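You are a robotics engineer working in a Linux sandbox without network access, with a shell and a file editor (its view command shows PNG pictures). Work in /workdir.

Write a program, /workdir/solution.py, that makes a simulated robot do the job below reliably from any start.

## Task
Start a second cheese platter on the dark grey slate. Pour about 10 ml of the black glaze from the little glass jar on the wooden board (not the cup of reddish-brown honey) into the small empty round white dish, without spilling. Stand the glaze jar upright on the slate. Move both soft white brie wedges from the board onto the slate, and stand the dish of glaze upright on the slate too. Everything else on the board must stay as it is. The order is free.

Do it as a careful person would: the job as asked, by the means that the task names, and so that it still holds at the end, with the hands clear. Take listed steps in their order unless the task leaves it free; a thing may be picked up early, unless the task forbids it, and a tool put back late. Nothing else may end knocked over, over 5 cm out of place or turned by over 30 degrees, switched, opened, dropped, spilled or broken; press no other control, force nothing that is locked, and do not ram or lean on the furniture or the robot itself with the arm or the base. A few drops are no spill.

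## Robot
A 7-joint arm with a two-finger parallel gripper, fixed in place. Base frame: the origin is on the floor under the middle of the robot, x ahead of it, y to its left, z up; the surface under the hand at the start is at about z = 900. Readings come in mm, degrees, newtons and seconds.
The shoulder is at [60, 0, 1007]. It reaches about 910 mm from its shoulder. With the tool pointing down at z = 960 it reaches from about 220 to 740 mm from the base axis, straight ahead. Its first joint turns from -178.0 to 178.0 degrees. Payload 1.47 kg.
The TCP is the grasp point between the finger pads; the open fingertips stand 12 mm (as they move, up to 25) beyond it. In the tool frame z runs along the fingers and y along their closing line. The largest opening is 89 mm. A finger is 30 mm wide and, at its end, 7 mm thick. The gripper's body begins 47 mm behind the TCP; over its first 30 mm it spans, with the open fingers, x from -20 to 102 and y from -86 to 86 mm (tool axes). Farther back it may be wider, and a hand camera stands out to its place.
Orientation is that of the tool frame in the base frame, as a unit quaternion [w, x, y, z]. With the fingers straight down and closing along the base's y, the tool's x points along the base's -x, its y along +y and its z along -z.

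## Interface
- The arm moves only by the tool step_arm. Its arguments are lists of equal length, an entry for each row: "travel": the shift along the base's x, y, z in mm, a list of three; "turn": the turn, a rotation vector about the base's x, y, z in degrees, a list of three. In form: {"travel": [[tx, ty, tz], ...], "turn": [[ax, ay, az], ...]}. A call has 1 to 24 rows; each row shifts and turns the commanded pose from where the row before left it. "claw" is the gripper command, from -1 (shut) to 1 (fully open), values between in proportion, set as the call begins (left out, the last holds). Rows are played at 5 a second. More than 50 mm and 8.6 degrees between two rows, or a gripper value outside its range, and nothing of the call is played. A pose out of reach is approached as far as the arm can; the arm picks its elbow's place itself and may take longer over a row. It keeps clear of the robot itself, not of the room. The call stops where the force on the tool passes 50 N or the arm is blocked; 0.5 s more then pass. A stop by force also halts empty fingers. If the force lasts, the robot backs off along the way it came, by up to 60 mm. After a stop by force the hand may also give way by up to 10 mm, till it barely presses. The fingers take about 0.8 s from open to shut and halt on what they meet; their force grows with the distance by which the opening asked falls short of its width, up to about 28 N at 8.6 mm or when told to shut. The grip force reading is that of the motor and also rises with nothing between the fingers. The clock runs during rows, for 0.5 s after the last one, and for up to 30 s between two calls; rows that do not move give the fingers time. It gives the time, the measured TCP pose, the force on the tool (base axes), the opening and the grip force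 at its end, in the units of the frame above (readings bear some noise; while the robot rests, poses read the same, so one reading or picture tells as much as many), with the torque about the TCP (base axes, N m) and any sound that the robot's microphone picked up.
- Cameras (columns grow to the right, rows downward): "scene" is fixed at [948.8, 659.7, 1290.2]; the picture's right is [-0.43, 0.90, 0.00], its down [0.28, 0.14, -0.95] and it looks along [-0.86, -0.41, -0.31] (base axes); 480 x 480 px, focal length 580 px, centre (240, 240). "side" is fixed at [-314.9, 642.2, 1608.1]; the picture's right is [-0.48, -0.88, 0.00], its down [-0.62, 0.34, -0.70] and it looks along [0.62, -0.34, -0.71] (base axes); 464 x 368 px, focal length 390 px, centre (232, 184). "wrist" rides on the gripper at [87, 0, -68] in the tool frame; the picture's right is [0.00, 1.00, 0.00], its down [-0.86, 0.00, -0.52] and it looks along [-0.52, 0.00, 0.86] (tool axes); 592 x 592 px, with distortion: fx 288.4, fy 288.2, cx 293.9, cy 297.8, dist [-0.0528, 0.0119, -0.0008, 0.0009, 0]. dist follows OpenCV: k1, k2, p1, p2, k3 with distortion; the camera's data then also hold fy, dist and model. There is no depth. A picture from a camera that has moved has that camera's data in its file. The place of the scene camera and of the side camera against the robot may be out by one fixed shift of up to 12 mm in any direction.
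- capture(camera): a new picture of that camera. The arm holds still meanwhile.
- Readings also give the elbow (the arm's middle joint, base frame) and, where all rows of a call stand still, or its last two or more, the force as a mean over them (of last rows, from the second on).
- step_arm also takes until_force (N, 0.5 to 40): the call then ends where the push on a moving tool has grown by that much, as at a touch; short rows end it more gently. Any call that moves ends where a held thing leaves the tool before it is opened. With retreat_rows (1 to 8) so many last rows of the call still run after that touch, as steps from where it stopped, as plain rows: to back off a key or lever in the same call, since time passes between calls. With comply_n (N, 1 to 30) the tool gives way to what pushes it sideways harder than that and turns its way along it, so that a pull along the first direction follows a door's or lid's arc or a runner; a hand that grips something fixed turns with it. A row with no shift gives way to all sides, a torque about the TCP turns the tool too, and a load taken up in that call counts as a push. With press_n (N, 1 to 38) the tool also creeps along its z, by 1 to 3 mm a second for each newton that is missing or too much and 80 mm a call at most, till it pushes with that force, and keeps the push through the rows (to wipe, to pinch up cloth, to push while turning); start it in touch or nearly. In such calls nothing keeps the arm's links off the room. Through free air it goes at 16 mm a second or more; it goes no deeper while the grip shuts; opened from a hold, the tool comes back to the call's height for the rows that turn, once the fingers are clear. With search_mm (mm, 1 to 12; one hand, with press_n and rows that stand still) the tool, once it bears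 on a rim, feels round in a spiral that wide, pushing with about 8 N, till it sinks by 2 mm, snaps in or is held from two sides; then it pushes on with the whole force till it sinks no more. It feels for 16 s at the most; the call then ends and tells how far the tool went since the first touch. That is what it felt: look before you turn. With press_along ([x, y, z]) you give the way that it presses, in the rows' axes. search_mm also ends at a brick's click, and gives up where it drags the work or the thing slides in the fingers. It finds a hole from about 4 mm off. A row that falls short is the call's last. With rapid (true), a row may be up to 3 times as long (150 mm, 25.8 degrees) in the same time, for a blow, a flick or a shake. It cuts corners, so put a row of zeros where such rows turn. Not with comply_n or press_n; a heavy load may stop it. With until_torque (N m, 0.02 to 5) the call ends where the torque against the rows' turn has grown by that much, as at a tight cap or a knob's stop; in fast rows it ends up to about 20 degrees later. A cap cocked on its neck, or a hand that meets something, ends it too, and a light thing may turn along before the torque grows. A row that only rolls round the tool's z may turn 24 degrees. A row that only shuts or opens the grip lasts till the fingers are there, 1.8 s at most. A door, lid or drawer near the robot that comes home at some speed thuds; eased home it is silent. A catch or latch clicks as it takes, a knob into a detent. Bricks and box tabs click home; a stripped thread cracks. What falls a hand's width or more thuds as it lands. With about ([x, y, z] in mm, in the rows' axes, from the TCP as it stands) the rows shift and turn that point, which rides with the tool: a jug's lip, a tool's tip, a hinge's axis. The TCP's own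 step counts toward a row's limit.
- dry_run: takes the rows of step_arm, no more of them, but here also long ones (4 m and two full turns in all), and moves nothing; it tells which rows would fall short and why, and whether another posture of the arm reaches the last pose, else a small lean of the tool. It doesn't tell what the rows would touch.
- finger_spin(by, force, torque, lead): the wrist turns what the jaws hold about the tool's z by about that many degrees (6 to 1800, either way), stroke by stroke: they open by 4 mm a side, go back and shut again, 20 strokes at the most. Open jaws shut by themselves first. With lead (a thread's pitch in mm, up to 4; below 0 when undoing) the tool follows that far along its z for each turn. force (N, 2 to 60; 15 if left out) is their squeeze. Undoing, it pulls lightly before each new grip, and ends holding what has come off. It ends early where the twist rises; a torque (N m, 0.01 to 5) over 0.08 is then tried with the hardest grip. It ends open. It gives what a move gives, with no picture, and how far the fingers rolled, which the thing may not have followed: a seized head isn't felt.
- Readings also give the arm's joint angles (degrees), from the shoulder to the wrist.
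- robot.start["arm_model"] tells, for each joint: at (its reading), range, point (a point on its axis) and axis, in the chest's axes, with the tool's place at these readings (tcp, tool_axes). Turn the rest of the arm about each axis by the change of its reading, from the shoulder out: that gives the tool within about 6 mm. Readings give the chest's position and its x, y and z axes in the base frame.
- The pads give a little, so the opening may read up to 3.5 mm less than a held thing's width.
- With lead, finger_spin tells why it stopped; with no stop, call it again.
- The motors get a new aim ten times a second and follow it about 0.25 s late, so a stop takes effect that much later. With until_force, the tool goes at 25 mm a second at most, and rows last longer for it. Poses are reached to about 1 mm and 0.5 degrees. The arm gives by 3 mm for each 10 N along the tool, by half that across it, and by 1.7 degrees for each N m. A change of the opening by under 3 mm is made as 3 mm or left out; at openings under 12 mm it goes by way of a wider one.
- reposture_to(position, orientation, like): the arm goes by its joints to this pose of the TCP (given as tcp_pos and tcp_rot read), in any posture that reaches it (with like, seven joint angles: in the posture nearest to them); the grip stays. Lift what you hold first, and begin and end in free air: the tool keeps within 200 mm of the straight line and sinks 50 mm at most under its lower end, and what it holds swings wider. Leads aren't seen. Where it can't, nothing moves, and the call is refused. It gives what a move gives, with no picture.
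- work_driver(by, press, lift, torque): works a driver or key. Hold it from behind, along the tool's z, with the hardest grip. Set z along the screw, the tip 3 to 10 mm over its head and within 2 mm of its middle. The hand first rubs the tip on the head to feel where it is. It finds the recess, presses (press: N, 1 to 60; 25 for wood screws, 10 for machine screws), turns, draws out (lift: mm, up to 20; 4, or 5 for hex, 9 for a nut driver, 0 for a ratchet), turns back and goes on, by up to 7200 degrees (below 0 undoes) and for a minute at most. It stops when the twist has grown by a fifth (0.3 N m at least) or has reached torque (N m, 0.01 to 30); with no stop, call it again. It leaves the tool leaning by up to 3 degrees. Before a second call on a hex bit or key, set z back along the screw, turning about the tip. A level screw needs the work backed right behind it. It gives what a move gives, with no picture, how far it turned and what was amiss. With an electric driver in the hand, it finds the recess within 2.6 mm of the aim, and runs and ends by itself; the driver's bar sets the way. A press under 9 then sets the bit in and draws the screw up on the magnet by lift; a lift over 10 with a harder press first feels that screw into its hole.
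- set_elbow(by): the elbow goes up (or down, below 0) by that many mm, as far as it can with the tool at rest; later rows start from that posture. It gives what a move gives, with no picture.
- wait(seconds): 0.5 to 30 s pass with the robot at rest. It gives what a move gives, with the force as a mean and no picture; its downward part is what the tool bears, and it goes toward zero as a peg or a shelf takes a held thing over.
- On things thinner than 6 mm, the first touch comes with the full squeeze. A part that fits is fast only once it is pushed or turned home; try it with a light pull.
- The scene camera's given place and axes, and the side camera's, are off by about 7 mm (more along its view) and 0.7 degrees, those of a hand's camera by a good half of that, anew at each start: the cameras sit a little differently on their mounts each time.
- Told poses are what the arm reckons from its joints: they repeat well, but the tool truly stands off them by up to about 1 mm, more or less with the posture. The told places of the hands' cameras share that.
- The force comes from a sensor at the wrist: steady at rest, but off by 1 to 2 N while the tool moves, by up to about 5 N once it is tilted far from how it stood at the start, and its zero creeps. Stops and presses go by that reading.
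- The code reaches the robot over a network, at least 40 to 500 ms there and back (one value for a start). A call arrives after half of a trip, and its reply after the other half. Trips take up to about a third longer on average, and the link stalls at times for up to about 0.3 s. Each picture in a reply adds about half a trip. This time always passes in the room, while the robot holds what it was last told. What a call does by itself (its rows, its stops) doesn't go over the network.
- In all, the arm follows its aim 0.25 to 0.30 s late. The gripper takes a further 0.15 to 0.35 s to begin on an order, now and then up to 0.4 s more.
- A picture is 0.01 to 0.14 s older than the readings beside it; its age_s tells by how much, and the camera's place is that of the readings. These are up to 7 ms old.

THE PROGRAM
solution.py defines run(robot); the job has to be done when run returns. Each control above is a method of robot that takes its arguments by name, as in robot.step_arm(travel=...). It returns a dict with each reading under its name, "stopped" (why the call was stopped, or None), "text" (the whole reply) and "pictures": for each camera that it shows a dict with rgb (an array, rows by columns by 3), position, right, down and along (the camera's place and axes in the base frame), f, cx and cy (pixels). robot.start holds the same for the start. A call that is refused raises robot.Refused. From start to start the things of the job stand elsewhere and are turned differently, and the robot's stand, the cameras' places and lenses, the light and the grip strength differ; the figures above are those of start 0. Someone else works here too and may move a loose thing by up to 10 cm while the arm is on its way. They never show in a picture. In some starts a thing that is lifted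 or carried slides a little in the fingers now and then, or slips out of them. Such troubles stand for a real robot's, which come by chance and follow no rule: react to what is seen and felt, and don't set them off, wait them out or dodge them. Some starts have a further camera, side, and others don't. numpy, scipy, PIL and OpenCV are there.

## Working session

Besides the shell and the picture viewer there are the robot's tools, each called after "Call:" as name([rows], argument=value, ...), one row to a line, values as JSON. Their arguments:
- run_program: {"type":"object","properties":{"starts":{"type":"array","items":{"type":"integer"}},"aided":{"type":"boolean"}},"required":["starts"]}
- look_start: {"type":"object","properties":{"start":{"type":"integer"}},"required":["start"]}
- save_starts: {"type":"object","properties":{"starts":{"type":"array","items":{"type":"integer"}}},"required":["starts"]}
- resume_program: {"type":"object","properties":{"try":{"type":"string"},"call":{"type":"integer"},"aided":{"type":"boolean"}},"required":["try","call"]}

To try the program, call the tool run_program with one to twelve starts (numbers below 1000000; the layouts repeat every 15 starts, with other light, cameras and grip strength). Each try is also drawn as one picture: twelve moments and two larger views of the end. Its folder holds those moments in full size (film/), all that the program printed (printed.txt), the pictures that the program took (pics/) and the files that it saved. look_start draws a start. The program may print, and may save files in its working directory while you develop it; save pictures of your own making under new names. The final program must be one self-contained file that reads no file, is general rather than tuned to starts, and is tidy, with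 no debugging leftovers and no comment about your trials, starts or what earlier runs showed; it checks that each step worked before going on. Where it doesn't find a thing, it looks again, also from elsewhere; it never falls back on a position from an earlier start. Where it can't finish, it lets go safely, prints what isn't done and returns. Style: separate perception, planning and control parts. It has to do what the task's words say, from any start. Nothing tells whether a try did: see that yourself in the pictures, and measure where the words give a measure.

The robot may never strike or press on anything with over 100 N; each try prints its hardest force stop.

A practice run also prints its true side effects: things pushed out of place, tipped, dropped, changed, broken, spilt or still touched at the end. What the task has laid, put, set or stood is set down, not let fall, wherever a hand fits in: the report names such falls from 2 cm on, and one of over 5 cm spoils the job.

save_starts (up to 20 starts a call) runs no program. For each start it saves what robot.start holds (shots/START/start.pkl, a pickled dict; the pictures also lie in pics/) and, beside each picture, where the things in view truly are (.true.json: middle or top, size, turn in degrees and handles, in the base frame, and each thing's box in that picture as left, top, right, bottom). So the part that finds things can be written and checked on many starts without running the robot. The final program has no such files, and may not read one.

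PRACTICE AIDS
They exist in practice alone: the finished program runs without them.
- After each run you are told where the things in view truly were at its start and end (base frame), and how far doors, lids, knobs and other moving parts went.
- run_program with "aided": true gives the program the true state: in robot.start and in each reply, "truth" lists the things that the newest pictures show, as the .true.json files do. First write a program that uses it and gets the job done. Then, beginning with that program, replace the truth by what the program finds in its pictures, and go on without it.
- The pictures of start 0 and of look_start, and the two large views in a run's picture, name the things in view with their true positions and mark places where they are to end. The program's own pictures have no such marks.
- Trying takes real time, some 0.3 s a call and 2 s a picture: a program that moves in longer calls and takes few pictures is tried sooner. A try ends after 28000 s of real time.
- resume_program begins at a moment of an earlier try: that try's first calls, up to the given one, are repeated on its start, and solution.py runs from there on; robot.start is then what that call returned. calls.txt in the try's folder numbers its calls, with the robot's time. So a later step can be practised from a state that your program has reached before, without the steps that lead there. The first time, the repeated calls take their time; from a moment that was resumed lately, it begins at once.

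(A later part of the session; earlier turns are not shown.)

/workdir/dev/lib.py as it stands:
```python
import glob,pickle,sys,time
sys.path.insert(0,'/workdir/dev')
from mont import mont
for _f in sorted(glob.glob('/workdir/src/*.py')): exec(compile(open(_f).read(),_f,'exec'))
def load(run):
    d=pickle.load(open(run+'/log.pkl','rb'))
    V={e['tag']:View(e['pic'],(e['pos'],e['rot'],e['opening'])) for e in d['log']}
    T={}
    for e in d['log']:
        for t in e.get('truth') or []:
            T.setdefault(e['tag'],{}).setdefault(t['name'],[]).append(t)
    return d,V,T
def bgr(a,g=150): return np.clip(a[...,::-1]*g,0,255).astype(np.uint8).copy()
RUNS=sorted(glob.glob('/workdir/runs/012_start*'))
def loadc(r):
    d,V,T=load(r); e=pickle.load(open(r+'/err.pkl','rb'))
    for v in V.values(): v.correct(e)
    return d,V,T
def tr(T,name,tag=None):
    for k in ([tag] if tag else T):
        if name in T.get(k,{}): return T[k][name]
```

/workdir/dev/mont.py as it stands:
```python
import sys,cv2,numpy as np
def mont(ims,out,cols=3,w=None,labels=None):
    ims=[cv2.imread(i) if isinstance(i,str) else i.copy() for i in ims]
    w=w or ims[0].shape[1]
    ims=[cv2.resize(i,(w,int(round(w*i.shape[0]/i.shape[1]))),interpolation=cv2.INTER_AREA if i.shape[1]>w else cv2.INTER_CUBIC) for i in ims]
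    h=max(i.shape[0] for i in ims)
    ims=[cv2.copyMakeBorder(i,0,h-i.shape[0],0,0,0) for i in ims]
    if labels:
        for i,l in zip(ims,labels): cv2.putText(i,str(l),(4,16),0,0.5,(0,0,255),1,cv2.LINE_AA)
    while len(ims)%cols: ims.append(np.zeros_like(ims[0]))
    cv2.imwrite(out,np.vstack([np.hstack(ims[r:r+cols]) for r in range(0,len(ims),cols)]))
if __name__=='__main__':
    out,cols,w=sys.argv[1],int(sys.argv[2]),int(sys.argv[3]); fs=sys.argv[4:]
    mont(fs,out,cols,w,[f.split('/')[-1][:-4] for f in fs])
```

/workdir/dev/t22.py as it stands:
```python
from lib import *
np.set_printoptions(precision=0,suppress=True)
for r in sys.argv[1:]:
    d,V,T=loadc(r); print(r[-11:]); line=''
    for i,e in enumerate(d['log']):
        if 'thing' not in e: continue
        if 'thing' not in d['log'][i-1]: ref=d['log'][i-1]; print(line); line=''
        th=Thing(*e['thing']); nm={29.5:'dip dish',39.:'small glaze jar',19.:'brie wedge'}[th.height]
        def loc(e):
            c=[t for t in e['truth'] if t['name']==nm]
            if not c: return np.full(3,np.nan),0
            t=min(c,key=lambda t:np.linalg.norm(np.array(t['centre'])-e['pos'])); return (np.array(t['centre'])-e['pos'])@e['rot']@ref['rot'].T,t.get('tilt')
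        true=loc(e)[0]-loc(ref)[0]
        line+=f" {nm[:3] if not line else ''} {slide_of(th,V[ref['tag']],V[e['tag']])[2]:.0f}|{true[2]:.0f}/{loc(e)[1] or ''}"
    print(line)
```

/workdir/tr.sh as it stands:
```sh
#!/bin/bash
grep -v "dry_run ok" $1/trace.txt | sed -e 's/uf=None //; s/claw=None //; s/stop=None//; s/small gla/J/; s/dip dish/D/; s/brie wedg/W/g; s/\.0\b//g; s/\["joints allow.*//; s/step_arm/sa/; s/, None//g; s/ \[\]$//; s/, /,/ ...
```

Call:
run_program(starts=[71,52,70,72,73,74,75,76], aided=true)

```text
start 71: the program ran to its end; ended at 648 s after 408 calls; force stops 0; side effects: dip dish tipped; spilled 11 ml or g; dip dish is still touched; something was spilt; picture: runs/024_start71/film.png
truly, at the start (base frame, mm): small glaze jar middle [621.0, 97.0, 935.0], turned -90.0 degrees; dip dish middle [421.0, 340.0, 915.0], turned -134.0 degrees; slate top [405.0, 93.0, 909.0], turned -98.0 degrees; brie wedge middle [632.0, -6.0, 926.0]; brie wedge middle [656.0, 36.0, 926.0]; slate middle [405.0, 93.0, 904.0], turned -98.0 degrees; emmental wedge middle [622.0, 168.0, 924.0], turned -90.0 degrees; emmental wedge middle [658.0, 171.0, 935.0], turned -89.0 degrees; cheddar wedge middle [715.0, 127.0, 924.0], turned -90.0 degrees; green olive middle [759.0, 203.0, 948.0], turned 170.0 degrees; black olive middle [754.0, 187.0, 944.0], turned 146.0 degrees; green olive middle [758.0, 172.0, 950.0], turned -22.0 degrees
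truly, at the end (base frame, mm): small glaze jar middle [437.0, -2.0, 928.0], turned 94.0 degrees; dip dish middle [405.0, 325.0, 1017.0], turned -149.0 degrees; slate top [405.0, 93.0, 909.0], turned -98.0 degrees; brie wedge middle [356.0, 43.0, 919.0]; brie wedge middle [448.0, 72.0, 919.0]; slate middle [405.0, 93.0, 904.0], turned -98.0 degrees; emmental wedge middle [622.0, 168.0, 924.0], turned -90.0 degrees; emmental wedge middle [658.0, 171.0, 935.0], turned -89.0 degrees; cured ham slice middle [522.0, 553.0, 904.0], its own corners [[546.0, 505.0, 904.0], [541.0, 597.0, 904.0], [500.0, 600.0, 904.0], [498.0, 500.0, 904.0]], 100% lying open; cured ham slice middle [550.0, 559.0, 905.0], its own corners [[576.0, 511.0, 904.0], [566.0, 613.0, 904.0], [526.0, 605.0, 906.0], [528.0, 512.0, 905.0]], 100% lying open; cured ham slice middle [578.0, 553.0, 905.0], its own corners [[601.0, 501.0, 904.0], [603.0, 605.0, 904.0], [558.0, 598.0, 906.0], [557.0, 509.0, 906.0]], 100% lying open; ham tray middle [592.0, 555.0, 908.0], turned 1.0 degrees; cheddar wedge middle [715.0, 127.0, 924.0], turned -90.0 degrees; cured ham slice middle [606.0, 551.0, 905.0], its own corners [[630.0, 502.0, 904.0], [628.0, 601.0, 904.0], [582.0, 595.0, 906.0], [585.0, 504.0, 906.0]], 100% lying open; green olive middle [759.0, 203.0, 948.0], turned 170.0 degrees; black olive middle [754.0, 187.0, 944.0], turned 146.0 degrees
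Trying again: the dish is no longer where it was.
Trying again: the glaze jar has slid in the fingers.
Trying again: the glaze jar has slid in the fingers.
Trying again: the glaze jar was not found.
Trying again: the glaze jar was not found.
Trying again: the brie wedge has slid in the fingers.
The platter is started.
slides 24 [ 6.  8.  8. 12. 14. 30.]
t 606.0 52:16.3 54:17.8 56:21.5 58:24.1 60:24.5 62:24.3 64:27.9 66:27.6 68:28.2

start 52: the program ran to its end; ended at 539 s after 288 calls; force stops 0; side effects: dip dish tipped; spilled 10 ml or g; dip dish is still touched; something was spilt; picture: runs/024_start52/film.png
truly, at the start (base frame, mm): small glaze jar middle [441.0, 579.0, 935.0], turned -45.0 degrees; dip dish middle [30.0, 511.0, 915.0], turned -151.0 degrees; slate top [247.0, 392.0, 909.0], turned 56.0 degrees; brie wedge middle [521.0, 514.0, 926.0]; brie wedge middle [509.0, 560.0, 926.0]; slate middle [247.0, 392.0, 904.0], turned 56.0 degrees
truly, at the end (base frame, mm): small glaze jar middle [291.0, 377.0, 928.0], turned -56.0 degrees; dip dish middle [207.0, 452.0, 1017.0], turned -45.0 degrees; slate top [247.0, 392.0, 909.0], turned 56.0 degrees; brie wedge middle [176.0, 368.0, 919.0]; brie wedge middle [227.0, 313.0, 919.0]; slate middle [247.0, 392.0, 904.0], turned 56.0 degrees; emmental wedge middle [391.0, 630.0, 924.0], turned -45.0 degrees; emmental wedge middle [415.0, 657.0, 935.0], turned -44.0 degrees; cheddar wedge middle [486.0, 666.0, 924.0], turned -45.0 degrees; pecan middle [525.0, 615.0, 920.0], turned -143.0 degrees; pecan middle [520.0, 634.0, 920.0], turned -166.0 degrees; pecan middle [536.0, 599.0, 920.0], turned -116.0 degrees; cured ham slice middle [48.0, 831.0, 904.0], its own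 corners [[100.0, 814.0, 904.0], [31.0, 876.0, 904.0], [-1.0, 848.0, 904.0], [69.0, 777.0, 904.0]], 100% lying open; pecan middle [527.0, 639.0, 925.0], turned -163.0 degrees; pecan middle [541.0, 616.0, 924.0], turned 93.0 degrees; black olive middle [471.0, 736.0, 944.0], turned -169.0 degrees
Trying again: the arm stopped in row 5: the held thing left the tool; the commanded pose is now the measured one.
The platter is started.
slides 28 [1. 2. 2. 2. 2. 2.]
t 493.2 46:17.4 48:21.1 50:22.5 52:23.7 54:23.4 56:26.9 58:26.6 60:27.8

start 70: the program ran to its end; ended at 513 s after 266 calls; force stops 0; side effects: dip dish tipped; spilled 9 ml or g; dip dish is still touched; something was spilt; picture: runs/024_start70/film.png
truly, at the start (base frame, mm): small glaze jar middle [406.0, 614.0, 935.0], turned -45.0 degrees; dip dish middle [175.0, 723.0, 915.0], turned -134.0 degrees; slate top [347.0, 296.0, 909.0], turned 118.0 degrees; brie wedge middle [486.0, 549.0, 926.0]; brie wedge middle [474.0, 596.0, 926.0]; slate middle [347.0, 296.0, 904.0], turned 118.0 degrees; cheese crumb middle [511.0, 454.0, 918.0], turned -45.0 degrees
truly, at the end (base frame, mm): small glaze jar middle [429.0, 240.0, 928.0], turned -164.0 degrees; dip dish middle [195.0, 455.0, 1017.0], turned -83.0 degrees; slate top [347.0, 296.0, 909.0], turned 118.0 degrees; brie wedge middle [355.0, 251.0, 919.0]; brie wedge middle [245.0, 362.0, 919.0]; slate middle [347.0, 296.0, 904.0], turned 118.0 degrees; emmental wedge middle [356.0, 665.0, 924.0], turned -45.0 degrees; emmental wedge middle [380.0, 693.0, 935.0], turned -44.0 degrees; cheddar wedge middle [451.0, 702.0, 924.0], turned -45.0 degrees; pecan middle [490.0, 651.0, 920.0], turned -143.0 degrees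; cranberry cheese block middle [547.0, 473.0, 933.0], turned -47.0 degrees; pecan middle [501.0, 634.0, 920.0], turned -116.0 degrees; pecan middle [485.0, 669.0, 920.0], turned -167.0 degrees; pecan middle [492.0, 674.0, 925.0], turned -163.0 degrees; pecan middle [506.0, 651.0, 924.0], turned 93.0 degrees; cheese board middle [515.0, 624.0, 908.0], turned -45.0 degrees
truly, parts that move: hob power key slides from 0 (shut) to 2 (open) mm: -0 at the start, -0 to -0 on the way, -0 at the end
The platter is started.
slides 28 [0. 0. 1. 1. 3. 3.]
t 466.6 44:15.4 46:17.6 48:19.1 50:22.8 52:25.1 54:24.7 56:27.7

start 72: the program ran to its end; ended at 405 s after 275 calls; force stops 0; side effects: balsamic jar tipped; spilled 19 ml or g; something was spilt; picture: runs/024_start72/film.png
truly, at the start (base frame, mm): small glaze jar middle [441.0, 579.0, 935.0], turned -45.0 degrees; dip dish middle [128.0, 605.0, 915.0], turned -104.0 degrees; slate top [317.0, 317.0, 909.0], turned -23.0 degrees; brie wedge middle [521.0, 514.0, 926.0]; brie wedge middle [509.0, 560.0, 926.0]; slate middle [317.0, 317.0, 904.0], turned -23.0 degrees; cheese crumb middle [546.0, 418.0, 918.0], turned -45.0 degrees; cranberry cheese block middle [582.0, 437.0, 933.0], turned -47.0 degrees; cranberry cheese block middle [605.0, 419.0, 922.0], turned -45.0 degrees; almond middle [606.0, 487.0, 951.0], turned 159.0 degrees; cashew middle [599.0, 504.0, 959.0], turned 46.0 degrees; almond middle [586.0, 504.0, 951.0], turned -92.0 degrees; almond middle [594.0, 502.0, 950.0], turned -107.0 degrees; peanut middle [615.0, 496.0, 956.0], turned 56.0 degrees; peanut middle [622.0, 488.0, 952.0], turned -33.0 degrees; almond middle [610.0, 503.0, 957.0], turned 42.0 degrees
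truly, at the end (base frame, mm): small glaze jar middle [388.0, 503.0, 921.0], turned -45.0 degrees; dip dish middle [397.0, 314.0, 924.0], turned -141.0 degrees; slate top [317.0, 317.0, 909.0], turned -23.0 degrees; brie wedge middle [245.0, 380.0, 919.0]; brie wedge middle [292.0, 296.0, 919.0]; slate middle [317.0, 317.0, 904.0], turned -23.0 degrees; cheese crumb middle [546.0, 418.0, 918.0], turned -45.0 degrees; cranberry cheese block middle [582.0, 437.0, 933.0], turned -47.0 degrees; cranberry cheese block middle [605.0, 419.0, 922.0], turned -45.0 degrees; emmental wedge middle [391.0, 630.0, 924.0], turned -45.0 degrees; cashew middle [599.0, 504.0, 959.0], turned 46.0 degrees; almond middle [592.0, 521.0, 959.0], turned 50.0 degrees; cashew middle [601.0, 536.0, 964.0], turned 79.0 degrees
Trying again: the glaze jar has slid in the fingers.
Trying again: the glaze jar has slid in the fingers.
Trying again: the glaze jar was not found.
Trying again: the glaze jar was not found.
Trying again: the glaze jar was not found.
Trying again: the glaze jar was not found.
Not done: the glaze is not poured; a glaze jar is not on the slate.
slides 24 [ 0.  0.  0.  1. 12. 14.]
t 405.3

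start 73: the program ran to its end; ended at 567 s after 335 calls; force stops 0; side effects: dip dish tipped; spilled 8 ml or g; dip dish is still touched; something was spilt; picture: runs/024_start73/film.png
truly, at the start (base frame, mm): small glaze jar middle [671.0, 47.0, 935.0], turned -90.0 degrees; dip dish middle [534.0, 53.0, 915.0], turned 116.0 degrees; slate top [370.0, -254.0, 909.0], turned -65.0 degrees; brie wedge middle [682.0, -56.0, 926.0]; brie wedge middle [706.0, -15.0, 926.0]; slate middle [370.0, -254.0, 904.0], turned -65.0 degrees
truly, at the end (base frame, mm): small glaze jar middle [385.0, -177.0, 928.0], turned 168.0 degrees; dip dish middle [513.0, 152.0, 1018.0], turned -57.0 degrees; slate top [370.0, -254.0, 909.0], turned -65.0 degrees; brie wedge middle [326.0, -257.0, 919.0]; brie wedge middle [311.0, -163.0, 919.0]; emmental wedge middle [672.0, 118.0, 924.0], turned -90.0 degrees; emmental wedge middle [708.0, 121.0, 935.0], turned -89.0 degrees; cheddar wedge middle [765.0, 77.0, 924.0], turned -90.0 degrees; black olive middle [804.0, 137.0, 944.0], turned 146.0 degrees; green olive middle [809.0, 153.0, 948.0], turned 170.0 degrees; green olive middle [808.0, 122.0, 950.0], turned -22.0 degrees; pecan middle [766.0, 30.0, 920.0], turned 148.0 degrees; pecan middle [756.0, 13.0, 920.0], turned 172.0 degrees; pecan middle [775.0, 28.0, 925.0], turned 152.0 degrees; pecan middle [752.0, -6.0, 920.0], turned -161.0 degrees; cheddar wedge middle [794.0, 69.0, 924.0], turned -90.0 degrees
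truly, parts that move: hob power key slides from 0 (shut) to 2 (open) mm: -0 at the start, -0 to -0 on the way, -0 at the end; hob minus key slides from 0 (shut) to 2 (open) mm: -0 at the start, -0 to -0 on the way, -0 at the end; right peninsula cupboard door turns from 0 (shut) to 108 (open) degrees: 0 at the start, 0 to 0 on the way, 0 at the end
Trying again: the dish has slid in the fingers.
Trying again: the dish is no longer where it was.
Trying again: the brie wedge has slid in the fingers.
The platter is started.
slides 36 [ 4.  4.  6.  6. 11. 11.]
t 521.4 46:16.6 48:18.2 50:24.0 52:24.6 54:26.5 56:27.3 58:27.2

start 74: the program ran to its end; ended at 570 s after 313 calls; force stops 0; side effects: dip dish tipped; spilled 11 ml or g; dip dish is still touched; something was spilt; picture: runs/024_start74/film.png
truly, at the start (base frame, mm): small glaze jar middle [406.0, 543.0, 935.0], turned -45.0 degrees; dip dish middle [192.0, 655.0, 915.0], turned -8.0 degrees; slate top [336.0, 193.0, 909.0], turned 132.0 degrees; brie wedge middle [486.0, 479.0, 926.0]; brie wedge middle [474.0, 525.0, 926.0]; slate middle [336.0, 193.0, 904.0], turned 132.0 degrees
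truly, at the end (base frame, mm): small glaze jar middle [309.0, 291.0, 928.0], turned -173.0 degrees; dip dish middle [209.0, 451.0, 1017.0], turned -113.0 degrees; slate top [336.0, 193.0, 909.0], turned 132.0 degrees; brie wedge middle [297.0, 213.0, 919.0]; brie wedge middle [371.0, 244.0, 919.0]; emmental wedge middle [356.0, 595.0, 924.0], turned -45.0 degrees; emmental wedge middle [380.0, 622.0, 935.0], turned -44.0 degrees; slate middle [336.0, 193.0, 904.0], turned 132.0 degrees; cheddar wedge middle [451.0, 631.0, 924.0], turned -45.0 degrees; pecan middle [490.0, 580.0, 920.0], turned -143.0 degrees; pecan middle [485.0, 598.0, 920.0], turned -167.0 degrees; pecan middle [501.0, 563.0, 920.0], turned -116.0 degrees; pecan middle [492.0, 604.0, 925.0], turned -163.0 degrees; pecan middle [506.0, 581.0, 924.0], turned 93.0 degrees; green olive middle [428.0, 716.0, 948.0], turned -145.0 degrees; pecan middle [495.0, 615.0, 920.0], turned 13.0 degrees
truly, parts that move: hob power key slides from 0 (shut) to 2 (open) mm: -0 at the start, -0 to -0 on the way, -0 at the end
Trying again: the dish has slid in the fingers.
Trying again: the brie wedge has slid in the fingers.
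The platter is started.
slides 33 [ 4.  5.  8.  9. 18. 20.]
t 521.6 46:14.2 48:21.1 50:19.3 52:24.1 54:23.8 56:26.6 58:26.9 60:27.8

start 75: the program ran to its end; ended at 659 s after 314 calls; force stops 0; side effects: dip dish tipped; spilled 9 ml or g; dip dish is still touched; something was spilt; picture: runs/024_start75/film.png
truly, at the start (base frame, mm): small glaze jar middle [371.0, 579.0, 935.0], turned -45.0 degrees; dip dish middle [37.0, 535.0, 915.0], turned -28.0 degrees; slate top [316.0, 207.0, 909.0], turned 144.0 degrees; brie wedge middle [451.0, 514.0, 926.0]; brie wedge middle [439.0, 560.0, 926.0]
truly, at the end (base frame, mm): small glaze jar middle [270.0, 295.0, 928.0], turned 167.0 degrees; dip dish middle [178.0, 461.0, 1017.0], turned -129.0 degrees; slate top [316.0, 207.0, 909.0], turned 144.0 degrees; brie wedge middle [279.0, 180.0, 919.0]; brie wedge middle [339.0, 265.0, 919.0]; emmental wedge middle [320.0, 630.0, 924.0], turned -45.0 degrees; emmental wedge middle [344.0, 657.0, 935.0], turned -44.0 degrees; slate middle [316.0, 207.0, 904.0], turned 144.0 degrees; cheddar wedge middle [416.0, 666.0, 924.0], turned -45.0 degrees; pecan middle [454.0, 615.0, 920.0], turned -143.0 degrees; pecan middle [465.0, 599.0, 920.0], turned -116.0 degrees; pecan middle [449.0, 634.0, 920.0], turned -166.0 degrees; pecan middle [457.0, 639.0, 925.0], turned -163.0 degrees; pecan middle [470.0, 616.0, 924.0], turned 93.0 degrees; cheese board middle [480.0, 588.0, 908.0], turned -45.0 degrees; cranberry cheese block middle [512.0, 437.0, 933.0], turned -47.0 degrees
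truly, parts that move: hob power key slides from 0 (shut) to 2 (open) mm: -0 at the start, -0 to -0 on the way, -0 at the end; hob minus key slides from 0 (shut) to 2 (open) mm: -0 at the start, -0 to -0 on the way, -0 at the end; left peninsula cupboard door turns from 0 (shut) to 108 (open) degrees: 0 at the start, 0 to 0 on the way, 0 at the end; right peninsula cupboard door turns from 0 (shut) to 108 (open) degrees: 0 at the start, 0 to 0 on the way, 0 at the end
Trying again: the brie wedge has slid in the fingers.
The platter is started.
slides 35 [ 8.  8.  8.  8.  8. 25.]
t 608.9 46:16.8 48:21.6 50:21.3 52:24.3 54:25.9 56:25.8 58:27.5

start 76: the program ran to its end; ended at 636 s after 344 calls; force stops 0; side effects: dip dish tipped; spilled 8 ml or g; dip dish is still touched; something was spilt; picture: runs/024_start76/film.png
truly, at the start (base frame, mm): small glaze jar middle [442.0, 579.0, 935.0], turned -45.0 degrees; dip dish middle [-10.0, 508.0, 915.0], turned 45.0 degrees; slate top [378.0, 360.0, 909.0], turned 140.0 degrees; brie wedge middle [521.0, 514.0, 926.0]; brie wedge middle [510.0, 560.0, 926.0]; slate middle [378.0, 360.0, 904.0], turned 140.0 degrees; cranberry cheese block middle [583.0, 437.0, 933.0], turned -47.0 degrees; cranberry cheese block middle [606.0, 419.0, 922.0], turned -45.0 degrees; cashew middle [599.0, 504.0, 959.0], turned 46.0 degrees; almond middle [607.0, 486.0, 951.0], turned 159.0 degrees; almond middle [586.0, 504.0, 951.0], turned -92.0 degrees; almond middle [594.0, 502.0, 950.0], turned -107.0 degrees; almond middle [610.0, 502.0, 957.0], turned 42.0 degrees; almond middle [592.0, 521.0, 959.0], turned 50.0 degrees; peanut middle [615.0, 496.0, 956.0], turned 56.0 degrees; peanut middle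 [587.0, 518.0, 952.0], turned -96.0 degrees
truly, at the end (base frame, mm): small glaze jar middle [339.0, 452.0, 928.0], turned -99.0 degrees; dip dish middle [45.0, 476.0, 1017.0], turned 119.0 degrees; slate top [378.0, 360.0, 909.0], turned 140.0 degrees; brie wedge middle [271.0, 395.0, 919.0]; brie wedge middle [357.0, 360.0, 919.0]; slate middle [378.0, 360.0, 904.0], turned 140.0 degrees; emmental wedge middle [391.0, 630.0, 924.0], turned -45.0 degrees; cured ham slice middle [48.0, 831.0, 904.0], its own corners [[100.0, 814.0, 904.0], [31.0, 876.0, 904.0], [0.0, 848.0, 904.0], [69.0, 777.0, 904.0]], 100% lying open; emmental wedge middle [415.0, 657.0, 935.0], turned -44.0 degrees; cured ham slice middle [64.0, 855.0, 905.0], its own corners [[116.0, 839.0, 904.0], [37.0, 905.0, 904.0], [15.0, 870.0, 906.0], [82.0, 806.0, 905.0]], 100% lying open; cured ham slice middle [88.0, 871.0, 905.0], its own corners [[141.0, 850.0, 904.0], [70.0, 925.0, 904.0], [42.0, 889.0, 906.0], [104.0, 824.0, 906.0]], 100% lying open; ham tray middle [97.0, 882.0, 908.0], turned 46.0 degrees; cured ham slice middle [110.0, 889.0, 905.0], its own corners [[161.0, 871.0, 904.0], [90.0, 940.0, 904.0], [62.0, 903.0, 906.0], [128.0, 841.0, 906.0]], 100% lying open
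truly, parts that move: left peninsula cupboard door turns from 0 (shut) to 108 (open) degrees: 0 at the start, 0 to 0 on the way, 0 at the end
Trying again: the dish has slid in the fingers.
Trying again: the dish has slid in the fingers.
Trying again: the dish has slid in the fingers.
The platter is started.
slides 20 [ 1.  2.  2. 10. 18. 21.]
t 585.8 46:15.8 48:15.1 50:23.3 52:21.0 54:26.7 56:26.1 58:27.7
```

```bash
cd /workdir/dev && python t22.py ../runs/024_start*
```

```text
024_start52

 dip -0|0/2
 dip -0|-0/2  -0|-0/2  -0|-0/2  -0|-0/2  -0|-1/1
 sma -0|1/  -0|0/  -0|1/  -2|0/  -2|1/
 bri -0|-1/  -0|-1/  -0|-1/  -0|-0/  -0|-1/  -0|-1/  -0|-1/  -0|-1/  -0|-0/
 bri -0|-0/  -0|-0/  -0|-0/  -0|-0/  -2|-1/  -0|-0/  -0|-1/  -0|-1/
024_start70

 dip -0|1/1  -0|1/1  -0|1/1  -0|0/1  -0|1/1  -0|0/1  -0|1/1  -0|1/1
 sma -0|-1/  -0|-0/  -0|0/  -0|-0/  -2|-0/  -2|-1/
 bri -0|-1/  -0|-0/  -0|-0/  -0|0/  -0|-0/  -0|-1/  -0|-1/
 bri -0|-1/  -0|0/  -0|-0/  -0|-1/  -0|-0/  -0|0/  -0|-0/
024_start71

 dip -0|0/3  -0|0/3  -0|0/3  -0|-0/3  -0|-0/3
 sma -0|-1/  -30|-30/
 sma -0|1/  -0|1/  -8|0/  -14|0/
 sma -0|1/  -4|-1/7  -6|-1/7
 bri -0|-0/  -2|-1/  -0|-0/  -2|-0/  -12|-0/
 bri -0|-0/  -0|-0/  -0|-0/  -0|-1/  2|-1/
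024_start72

 dip -0|-1/2  -0|-0/2  -0|-0/2  -0|-0/2  -0|-1/1  -0|-0/1  -0|-0/2  -0|-0/1
 sma -12|-13/
 sma -0|-1/  -14|-15/
 bri -0|-1/  -0|-1/  -0|-1/  -0|-1/  -0|-1/  -0|-1/
 bri -0|-0/  -0|-1/  -0|-0/  -0|-1/  -0|-0/  -0|-1/  -0|-0/
024_start73

 dip -0|0/  -0|0/1  -0|0/1  -0|-0/1  -0|-1/  -6|0/
 dip -0|1/3  -0|0/3  -0|0/3  -0|0/3  -2|0/3
 sma -0|0/  -0|0/  -2|0/  -2|1/  -4|1/  -6|0/  -4|-0/  -6|0/
 bri -0|-1/  -0|-1/  -0|-1/  -0|-1/  -2|-1/  -0|-2/  2|-1/  -10|-1/
 bri -0|-1/  -0|-0/  -0|-1/  -0|-0/  -0|-1/  -0|-1/  -0|-1/  -2|-0/  -0|-0/
024_start74

 dip -0|-1/3  -12|-1/4
 dip -0|-0/2  -0|-0/2  -0|-0/2  -2|-0/2  -2|-0/2  -2|-1/1  -2|-2/1  -4|-1/2  -2|-2/2  -2|-1/2
 sma -0|0/  -0|-0/  -0|-0/  -0|0/  -4|1/  -0|0/  -4|0/  -8|0/
 bri -0|-0/  -0|-1/  -0|-0/  -0|-0/  -2|-0/  -8|-0/  -20|-0/
 bri -0|-1/  -0|-0/  -0|-0/  -0|-1/  -0|-0/  -0|-1/
024_start75

 dip -0|-0/1  -0|-0/2  -0|-1/1  -0|-0/2  -0|0/2  -0|-1/2  -2|-0/2  -0|-1/1  -0|-1/1  -0|-1/1
 sma -0|1/  -0|1/  -8|1/  -8|1/  -2|0/  -8|1/  -8|1/  -8|1/
 bri -0|-1/  -0|-1/  -0|-1/  2|-1/  -24|-1/
 bri -0|-1/  -0|-0/  -0|-1/  -0|-0/  -0|-0/
 bri -0|-1/  -0|-1/  -0|-0/  -0|-1/  -0|-1/  -0|-0/  -0|-2/
024_start76

 dip -8|-3/4
 dip -16|-4/5
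 dip -14|-3/4
 sma -0|-1/  -0|-1/  -0|-2/  -0|-1/  -0|-1/  -2|-1/
 bri -0|-1/  -0|-1/  -0|-1/  -0|-0/  -0|-1/  -0|-1/
 bri -0|-1/  -0|-1/  -0|-0/  -0|0/  -2|-0/
```

```bash
cd /workdir && ./tr.sh runs/024_start72 190 | grep -A75 -m1 "claw=58" | sed 's/j=\[[^]]*\]//; s/,(.D.*//' | cut -c1-150
```

```text
67 sa t=104.7 rows=2 claw=58 pos=[444,572.2,991.6] w=58.1 g=0 F=[-0.5,1.3,-0.8]    
68 wait t=105.9 rows=0 pos=[444,572.2,991.6] w=58.1 g=0 F=[-0.7,1.4,-0.9]   
69 sa t=110.3 rows=19 uf=4 pos=[444.3,572.3,945.1] w=58.1 g=0.1 F=[-0.5,1.2,-0.7]    
70 sa t=112.4 rows=2 claw=0 pos=[444.3,572.3,946.2] w=42.5 g=28.1 F=[-0.4,1.2,-0.7]    
71 wait t=113.5 rows=0 pos=[444.3,572.3,946.2] w=42.5 g=27.8 F=[-0.4,1.3,-0.7]   
72 capture pick/bring [('J',[441,579,936],0)
73 sa t=115.2 rows=5 uf=5 pos=[444.7,572.3,959.6] w=42.5 g=27.7 F=[-0.6,1.6,0.5]    
74 capture check_seat/carry/pick/bring [('J',[442,578,936],0)
PRINT slide [  0.   -0.5 -12. ]
PRINT Trying again: the glaze jar has slid in the fingers.
75 sa t=116.8 rows=22 uf=3 pos=[444.7,572.2,959.6] w=42.5 g=28.2 F=[-0.8,1.5,0.6]  stop=stopped in row 4: the force on the tool changed by as much as 
76 sa t=118.4 rows=22 uf=4.5 pos=[444.7,572,959.6] w=42.5 g=28.2 F=[-0.5,1.6,0.2]  stop=stopped in row 5: the force on the tool changed by as much as 
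77 sa t=120 rows=2 claw=58 pos=[444.6,572,959.6] w=57.6 g=0.1 F=[-0.7,1.5,-0.6]    
78 wait t=121.1 rows=0 pos=[444.6,572,959.6] w=57.6 g=0 F=[-0.8,1.5,-0.5]   
79 sa t=123.1 rows=7 pos=[444.2,572.2,1004.2] w=57.6 g=0.1 F=[-0.7,1.2,-0.7]    
80 sa t=124.1 rows=2 pos=[444.6,572,1016] w=57.6 g=0 F=[-0.3,1.4,-0.6]    
81 sa t=125.2 rows=3 pos=[443.7,572,1065.7] w=57.6 g=0.1 F=[-0.5,1.4,-0.7]    
82 reposture_to t=127.9 rows=0 pos=[271.7,261.1,1097] w=57.6 g=0 F=[-0.7,0,0.5]   
83 sa t=129.5 rows=2 claw=89 pos=[271.7,261.2,1097.1] w=88.8 g=0.1 F=[-0.6,0.1,0.4]    
84 wait t=130.7 rows=0 pos=[271.7,261.2,1097] w=88.8 g=0 F=[-0.6,0.1,0.5]   
85 capture inspect_slate/take_stock [('J',[441,578,935],0)
86 reposture_to t=133.1 rows=0 pos=[419.1,543.6,1065.6] w=88.8 g=0 F=[-0.7,0.3,0]   
87 sa t=134.5 rows=4 pos=[419.2,542.5,1009.2] w=88.8 g=0.1 F=[-0.4,0,0.4]    
88 capture locate/pick [('J',[441,578,935],0)
90 sa t=135.9 rows=2 pos=[419.1,543.8,1015.8] w=88.8 g=0 F=[-0.5,0.2,0.3]    
91 sa t=137.3 rows=4 pos=[437,570.8,1037.1] w=88.8 g=0.2 F=[-0.7,0.4,0.1]    
92 sa t=138.6 rows=3 pos=[437,570.4,991.8] w=88.8 g=0.1 F=[-0.6,-0.1,0.1]    
93 capture pick/bring [('J',[441,578,935],0)
94 sa t=140.2 rows=2 claw=58 pos=[437,570.4,991.9] w=57.6 g=0 F=[-0.6,-0.1,0.1]    
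95 wait t=141.4 rows=0 pos=[437,570.4,991.9] w=57.6 g=0.1 F=[-0.5,0,0.2]   
96 sa t=145.9 rows=19 uf=4 pos=[437.2,570.5,946] w=57.6 g=0 F=[-0.8,0.3,0.5]    
97 sa t=148 rows=2 claw=0 pos=[437.1,570.4,946.1] w=42 g=27.7 F=[-0.6,0.4,0.5]    
98 wait t=149.2 rows=0 pos=[437,570.4,946.1] w=42 g=27.8 F=[-0.6,0.2,0.6]   
99 capture pick/bring [('J',[441,578,936],0)
100 sa t=150.9 rows=5 uf=5 pos=[436.6,570.3,959.1] w=42 g=27.8 F=[-1,0.3,-0.2]    
101 capture check_seat/carry/pick/bring [('J',[441,578,948],0)
PRINT slide [ 0.  0. -0.]
103 sa t=155.4 rows=17 uf=5 pos=[407.3,520.2,960.5] w=42 g=27.1 F=[-0.5,1.4,2.7]    
104 capture check_seat/carry/carry_over/pour [('J',[413,529,935],0)
PRINT slide [  1.   2. -14.]
PRINT Trying again: the glaze jar has slid in the fingers.
105 sa t=157.7 rows=11 uf=5 pos=[417.5,525.5,973.3] w=11.5 g=2.1 F=[-0.6,0.2,0.1]  stop=stopped in row 7: the held thing left the tool; the commanded 
106 sa t=159.7 rows=2 claw=58 pos=[417.5,525.5,973] w=57.6 g=0 F=[-0.7,0.3,0.2]    
107 wait t=160.9 rows=0 pos=[417.4,525.5,973] w=57.6 g=0.1 F=[-0.6,0.4,0.3]   
108 sa t=162.9 rows=7 pos=[417.8,525.1,1018.6] w=57.6 g=0 F=[-0.6,0,0.3]    
109 sa t=164.1 rows=3 pos=[417.5,525.1,1066.6] w=57.6 g=0.2 F=[-0.8,0.3,0.3]    
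110 reposture_to t=166 rows=0 pos=[271.4,260.4,1097.2] w=57.6 g=0 F=[-0.5,0.2,0.1]   
111 sa t=167.6 rows=2 claw=89 pos=[271.5,260.6,1097.4] w=88.3 g=0 F=[-0.6,0.3,0.3]    
112 wait t=168.7 rows=0 pos=[271.5,260.6,1097.4] w=88.3 g=0.1 F=[-0.5,0.2,0.4]   
113 capture inspect_slate/take_stock [('J',[388,503,921],89)
114 reposture_to t=171.1 rows=0 pos=[400.6,498.9,1065.2] w=88.3 g=0 F=[-0.6,0.4,0.2]   
115 sa t=172.5 rows=4 pos=[399.5,498.8,1009.6] w=88.3 g=0.1 F=[-0.7,0.2,0.6]    
116 capture locate/pick [('J',[388,503,921],89)
117 sa t=173.6 rows=2 pos=[399.5,499.4,1016.9] w=88.3 g=0 F=[-0.6,0.6,0.3]    
118 sa t=175.2 rows=5 pos=[376.9,465.9,1098.9] w=88.3 g=0.1 F=[-0.5,0,0.5]    
119 capture _search/locate [('J',[388,503,921],89)
120 sa t=178.1 rows=7 pos=[328.9,395.5,1228.7] w=88.3 g=0.1 F=[-0.4,0.2,0.1]    
121 capture _search/locate [('J',[388,503,921],89)
122 reposture_to t=181.2 rows=0 pos=[471,245.5,1228.3] w=88.3 g=0 F=[-0.7,0,0.8]   
123 capture _search/locate [('J',[388,503,921],89)
124 reposture_to t=184.7 rows=0 pos=[138.4,472.4,1228.3] w=88.3 g=0.1 F=[-0.6,0.7,0.1]   
125 capture _search/locate [('J',[388,503,921],89)
126 reposture_to t=187 rows=0 pos=[263.5,295.9,1228.7] w=88.3 g=0.1 F=[-0.5,0.2,0.5]   
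127 capture _search/locate [('J',[388,503,921],89)
128 reposture_to t=189.2 rows=0 pos=[370,182.3,1228] w=88.3 g=0.1 F=[-0.5,-0.5,0.6]   
129 capture _search/locate [('J',[388,503,921],89)
130 reposture_to t=191.9 rows=0 pos=[118.8,353.4,1228.7] w=88.3 g=0.1 F=[-0.3,0.7,0.1]   
131 capture _search/locate [('J',[388,503,921],89)
PRINT Trying again: the glaze jar was not found.
132 reposture_to t=195 rows=0 pos=[272.6,261.3,1097.5] w=88.3 g=0.1 F=[-0.5,-0.1,0.3]   
133 capture inspect_slate/take_stock [('J',[388,503,921],89)
134 reposture_to t=198 rows=0 pos=[400.2,499.5,1066] w=88.3 g=0.1 F=[-0.5,0,0.4]   
135 sa t=199.4 rows=4 pos=[400.4,497.9,1009.5] w=88.3 g=0.1 F=[-0.6,0.2,0.6]    
136 capture locate/pick [('J',[388,503,921],89)
137 sa t=200.5 rows=2 pos=[400.1,498.7,1016.1] w=88.3 g=0 F=[-0.5,0.2,0.3]    
138 sa t=202.1 rows=5 pos=[377.5,465.2,1098.7] w=88.3 g=0 F=[-0.4,0.1,0.3]    
```

```bash
cd /workdir && ./tr.sh runs/024_start71 230 | awk '/slide \[.*-8/ && !f {f=1} f' | sed 's/j=\[[^]]*\]//; s/,(.W.*//' | grep -v "reposture\|_search" | cut -c1-140 | head -75
```

```text
PRINT slide [ 0.  1. -8.]
118 sa t=164.6 rows=18 uf=5 pos=[422.2,167.9,981.9] w=42.5 g=27.4 F=[-1,-0.7,-1.1]    
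119 capture check_seat/carry/carry_over/pour [('J',[429,166,971],0),('D',[442,162,924],0)
PRINT slide [ -1.5   1.  -14. ]
PRINT Trying again: the glaze jar has slid in the fingers.
120 sa t=169.1 rows=17 uf=5 pos=[384.2,190.1,995.7] w=42.5 g=27.5 F=[-1,-0.5,-0.6]    
121 sa t=172.4 rows=13 uf=5 pos=[352,207.9,972.9] w=42.5 g=27.8 F=[-0.7,-1,-0.7]    
122 sa t=177.4 rows=22 uf=3 pos=[352.1,207.9,946.4] w=42.5 g=27 F=[-0.9,-0.7,-0.7]    
123 sa t=179.7 rows=22 uf=3 pos=[352.4,208.5,939.1] w=42.5 g=27.2 F=[-1,-0.6,0.7]  stop=stopped in row 9: the force on the tool changed by a
124 sa t=181 rows=22 uf=4.5 pos=[352.5,208.7,939.1] w=42.5 g=26.8 F=[-1.1,-0.8,1]  stop=stopped in row 3: the force on the tool changed by a
125 sa t=182.3 rows=2 claw=58 pos=[352.5,208.7,939.2] w=57.7 g=0 F=[-1,-0.5,0.3]    
126 wait t=183.5 rows=0 pos=[352.5,208.7,939.1] w=57.7 g=0.1 F=[-0.7,-0.6,0.4]   
127 sa t=185.5 rows=7 pos=[352.2,208,983.4] w=57.7 g=0 F=[-1.2,-0.6,-0.2]    
128 sa t=186.7 rows=3 pos=[352.5,207.9,1016] w=57.7 g=0 F=[-1.3,-0.6,-0.2]    
129 sa t=187.8 rows=3 pos=[351.8,207.6,1065.5] w=57.7 g=0 F=[-1.2,-0.6,-0.4]    
131 sa t=190.9 rows=2 claw=89 pos=[335.1,87.8,1097.4] w=88.7 g=0.2 F=[-0.6,0.1,-0.2]    
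132 wait t=192.1 rows=0 pos=[335.1,87.8,1097.4] w=88.7 g=0 F=[-0.6,0.2,-0.1]   
133 capture inspect_slate/take_stock [('J',[359,207,928],0),('D',[442,162,924],0)
135 sa t=195.3 rows=4 pos=[318.3,209.9,1009.6] w=88.7 g=0 F=[-1.1,-0.1,-0.2]    
136 capture locate/take_stock [('J',[359,207,928],0),('D',[442,162,924],0)
137 sa t=196.5 rows=2 pos=[318.3,210.1,1017.6] w=88.7 g=0.1 F=[-1.2,-0.4,0.1]    
138 sa t=199.1 rows=10 pos=[338.8,192.7,1099.3] w=88.7 g=0 F=[-1.1,0.6,-0.4]    
153 sa t=220.8 rows=4 pos=[318.4,211,1009.3] w=88.7 g=0.2 F=[-1,0,-0.3]    
154 capture locate/pick [('J',[359,207,928],0),('D',[442,162,924],0)
155 sa t=221.9 rows=2 pos=[318.5,210.8,1016.3] w=88.7 g=0.2 F=[-1,0,-0.3]    
156 sa t=224.5 rows=10 pos=[338.5,193.2,1098.6] w=88.7 g=0 F=[-0.8,0.7,-1]    
PRINT Trying again: the glaze jar was not found.
171 capture inspect_slate/take_stock [('J',[359,207,928],0),('D',[442,162,924],0)
173 sa t=246.4 rows=4 pos=[318.2,211.2,1009.6] w=88.7 g=0.1 F=[-0.6,-0.5,-0.4]    
174 capture locate/take_stock [('J',[359,207,928],0),('D',[442,162,924],0)
175 sa t=247.6 rows=2 pos=[318,211,1016.5] w=88.7 g=0.1 F=[-0.6,0,-0.8]    
176 sa t=248.5 rows=2 pos=[318.3,209.5,1009.8] w=88.7 g=0.1 F=[-1,0,-0.1]    
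177 capture locate/pick [('J',[359,207,928],0),('D',[442,162,924],0)
178 sa t=249.7 rows=2 pos=[318.2,209.6,1016.9] w=88.7 g=0.2 F=[-0.6,-0.7,-0.8]    
179 sa t=252.3 rows=10 pos=[338.8,192.3,1098.8] w=88.7 g=0 F=[-0.9,0.7,-1.1]    
PRINT Trying again: the glaze jar was not found.
194 capture inspect_slate/take_stock [('J',[359,207,928],0),('D',[442,162,924],0)
196 sa t=276.8 rows=4 pos=[317.8,209.6,1009.6] w=88.7 g=0.1 F=[-0.7,-0.3,-0.6]    
197 capture locate/take_stock [('J',[359,207,928],0),('D',[442,162,924],0)
198 sa t=278 rows=2 pos=[317.9,209.7,1017] w=88.7 g=0.1 F=[-0.9,0,-0.6]    
199 sa t=278.9 rows=2 pos=[317.7,209.5,1009.6] w=88.7 g=0.1 F=[-1,-0.2,-0.7]    
200 capture locate/pick [('J',[359,207,928],0),('D',[442,162,924],0)
202 sa t=280.4 rows=2 pos=[317.8,209.7,1016.4] w=88.7 g=0.1 F=[-0.9,-0.4,-0.6]    
203 sa t=281.6 rows=3 pos=[317.9,209.9,1066.9] w=88.7 g=0 F=[-0.8,-0.2,-0.4]    
205 sa t=285.2 rows=3 pos=[358.9,199.1,1030.1] w=88.7 g=0 F=[-0.5,1.1,-0.8]    
206 sa t=286.4 rows=3 pos=[359.1,199.6,985.4] w=88.7 g=0 F=[-0.8,1.4,-0.8]    
207 capture pick/bring [('J',[359,207,928],0),('D',[442,162,924],0)
208 sa t=288.1 rows=2 claw=58 pos=[359.1,199.6,985.4] w=57.7 g=0 F=[-0.9,1.3,-1]    
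209 wait t=289.2 rows=0 pos=[359.1,199.6,985.4] w=57.7 g=0.1 F=[-1.1,1.6,-0.8]   
210 sa t=293.6 rows=19 uf=4 pos=[359.1,200,939.6] w=57.7 g=0 F=[-0.8,1.1,-0.7]    
211 sa t=295.7 rows=2 claw=0 pos=[359.3,199.9,939.7] w=41.9 g=27.5 F=[-0.9,1.2,-0.6]    
212 wait t=296.9 rows=0 pos=[359.3,199.9,939.7] w=41.9 g=27.4 F=[-1,1.1,-0.6]   
213 capture pick/bring [('J',[359,207,928],0),('D',[442,162,924],0)
214 sa t=298.6 rows=5 uf=5 pos=[359.6,199.2,952.7] w=41.9 g=27.2 F=[-1,1.1,-2]    
215 capture check_seat/carry/pick/bring [('J',[359,206,942],0),('D',[442,162,924],0)
PRINT slide [ 0.  0. -0.]
217 sa t=303.5 rows=20 uf=5 pos=[365.3,194.7,973.5] w=41.5 g=27.6 F=[-1.2,0.9,-1.9]    
218 sa t=308.1 rows=20 uf=5 pos=[384.9,186.6,981.6] w=41.5 g=27.4 F=[-1.4,-0.3,-1.2]    
219 capture check_seat/carry/carry_over/pour [('J',[390,187,969],7),('D',[442,162,924],0)
PRINT slide [ 0.5 -4.  -4. ]
220 sa t=311.7 rows=14 uf=5 pos=[422.1,169.1,982] w=41.5 g=27.1 F=[-1.4,-0.9,-0.8]    
221 capture check_seat/carry/carry_over/pour [('J',[427,168,969],7),('D',[442,162,924],0)
PRINT slide [ 1. -5. -6.]
222 sa t=312.9 rows=2 pos=[422,168.9,981.6] w=41.5 g=27.2 F=[-1.4,-0.6,-1]    
223 sa t=316.1 rows=13 pos=[420.8,169.1,988.8] w=41.5 g=27.8 F=[-0.5,-0.3,-1]    
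224 wait t=320.2 rows=0 pos=[420.8,169.1,988.6] w=41.5 g=27.2 F=[-0.4,-0.4,-1.2]   
225 capture pour/bring [('J',[422,169,975],11),('D',[442,162,924],0)
PRINT pour 18 1.7
226 sa t=321.5 rows=3 pos=[420.6,169.3,989.3] w=41.5 g=26.8 F=[-0.4,-0.2,-1.2]    
227 wait t=325.5 rows=0 pos=[420.6,169.2,989.3] w=41.5 g=27.3 F=[-0.5,-0.3,-1.3]   
228 capture pour/bring [('J',[421,169,976],13),('D',[442,162,924],0)
PRINT pour 20 0.6
229 sa t=327 rows=4 pos=[421.6,168.9,990.7] w=41.5 g=27.2 F=[-0.5,-0.2,-1.4]    
230 wait t=331.1 rows=0 pos=[421.6,168.9,990.4] w=41.5 g=26.8 F=[-0.7,-0.2,-1.5]   
231 capture pour/bring [('J',[421,169,977],17),('D',[442,162,924],0)
```

```bash
cd /workdir/dev && cat > t23.py <<'E'
from lib import *
I=[];L=[]
def seq(r,n):
    d,V,T=loadc('../runs/'+r); out=[];
    for i,e in enumerate(d['log']):
        if 'thing' in e and e['thing'][2]==39.:
            if 'thing' not in d['log'][i-1]: out.append([d['log'][i-1]['tag']])
            out[-1].append(e['tag'])
    return V,out[n]
for r,n,idx in (('024_start71',1,(0,3,4)),('024_start75',0,(0,3,8)),('024_start72',1,(0,2)),('024_start71',0,(0,2)),('024_start74',0,(0,8))):
    V,K=seq(r,n)
    for i in idx: I.append(cv2.resize(V[K[i]].raw[270:470,195:395,::-1].copy(),None,fx=1.6,fy=1.6,interpolation=cv2.INTER_CUBIC)); L.append(r[-2:]+' '+str(i))
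mont(I,'../tmp/a.png',4,320,L)
E
python t23.py
```

```text
(no output)
```

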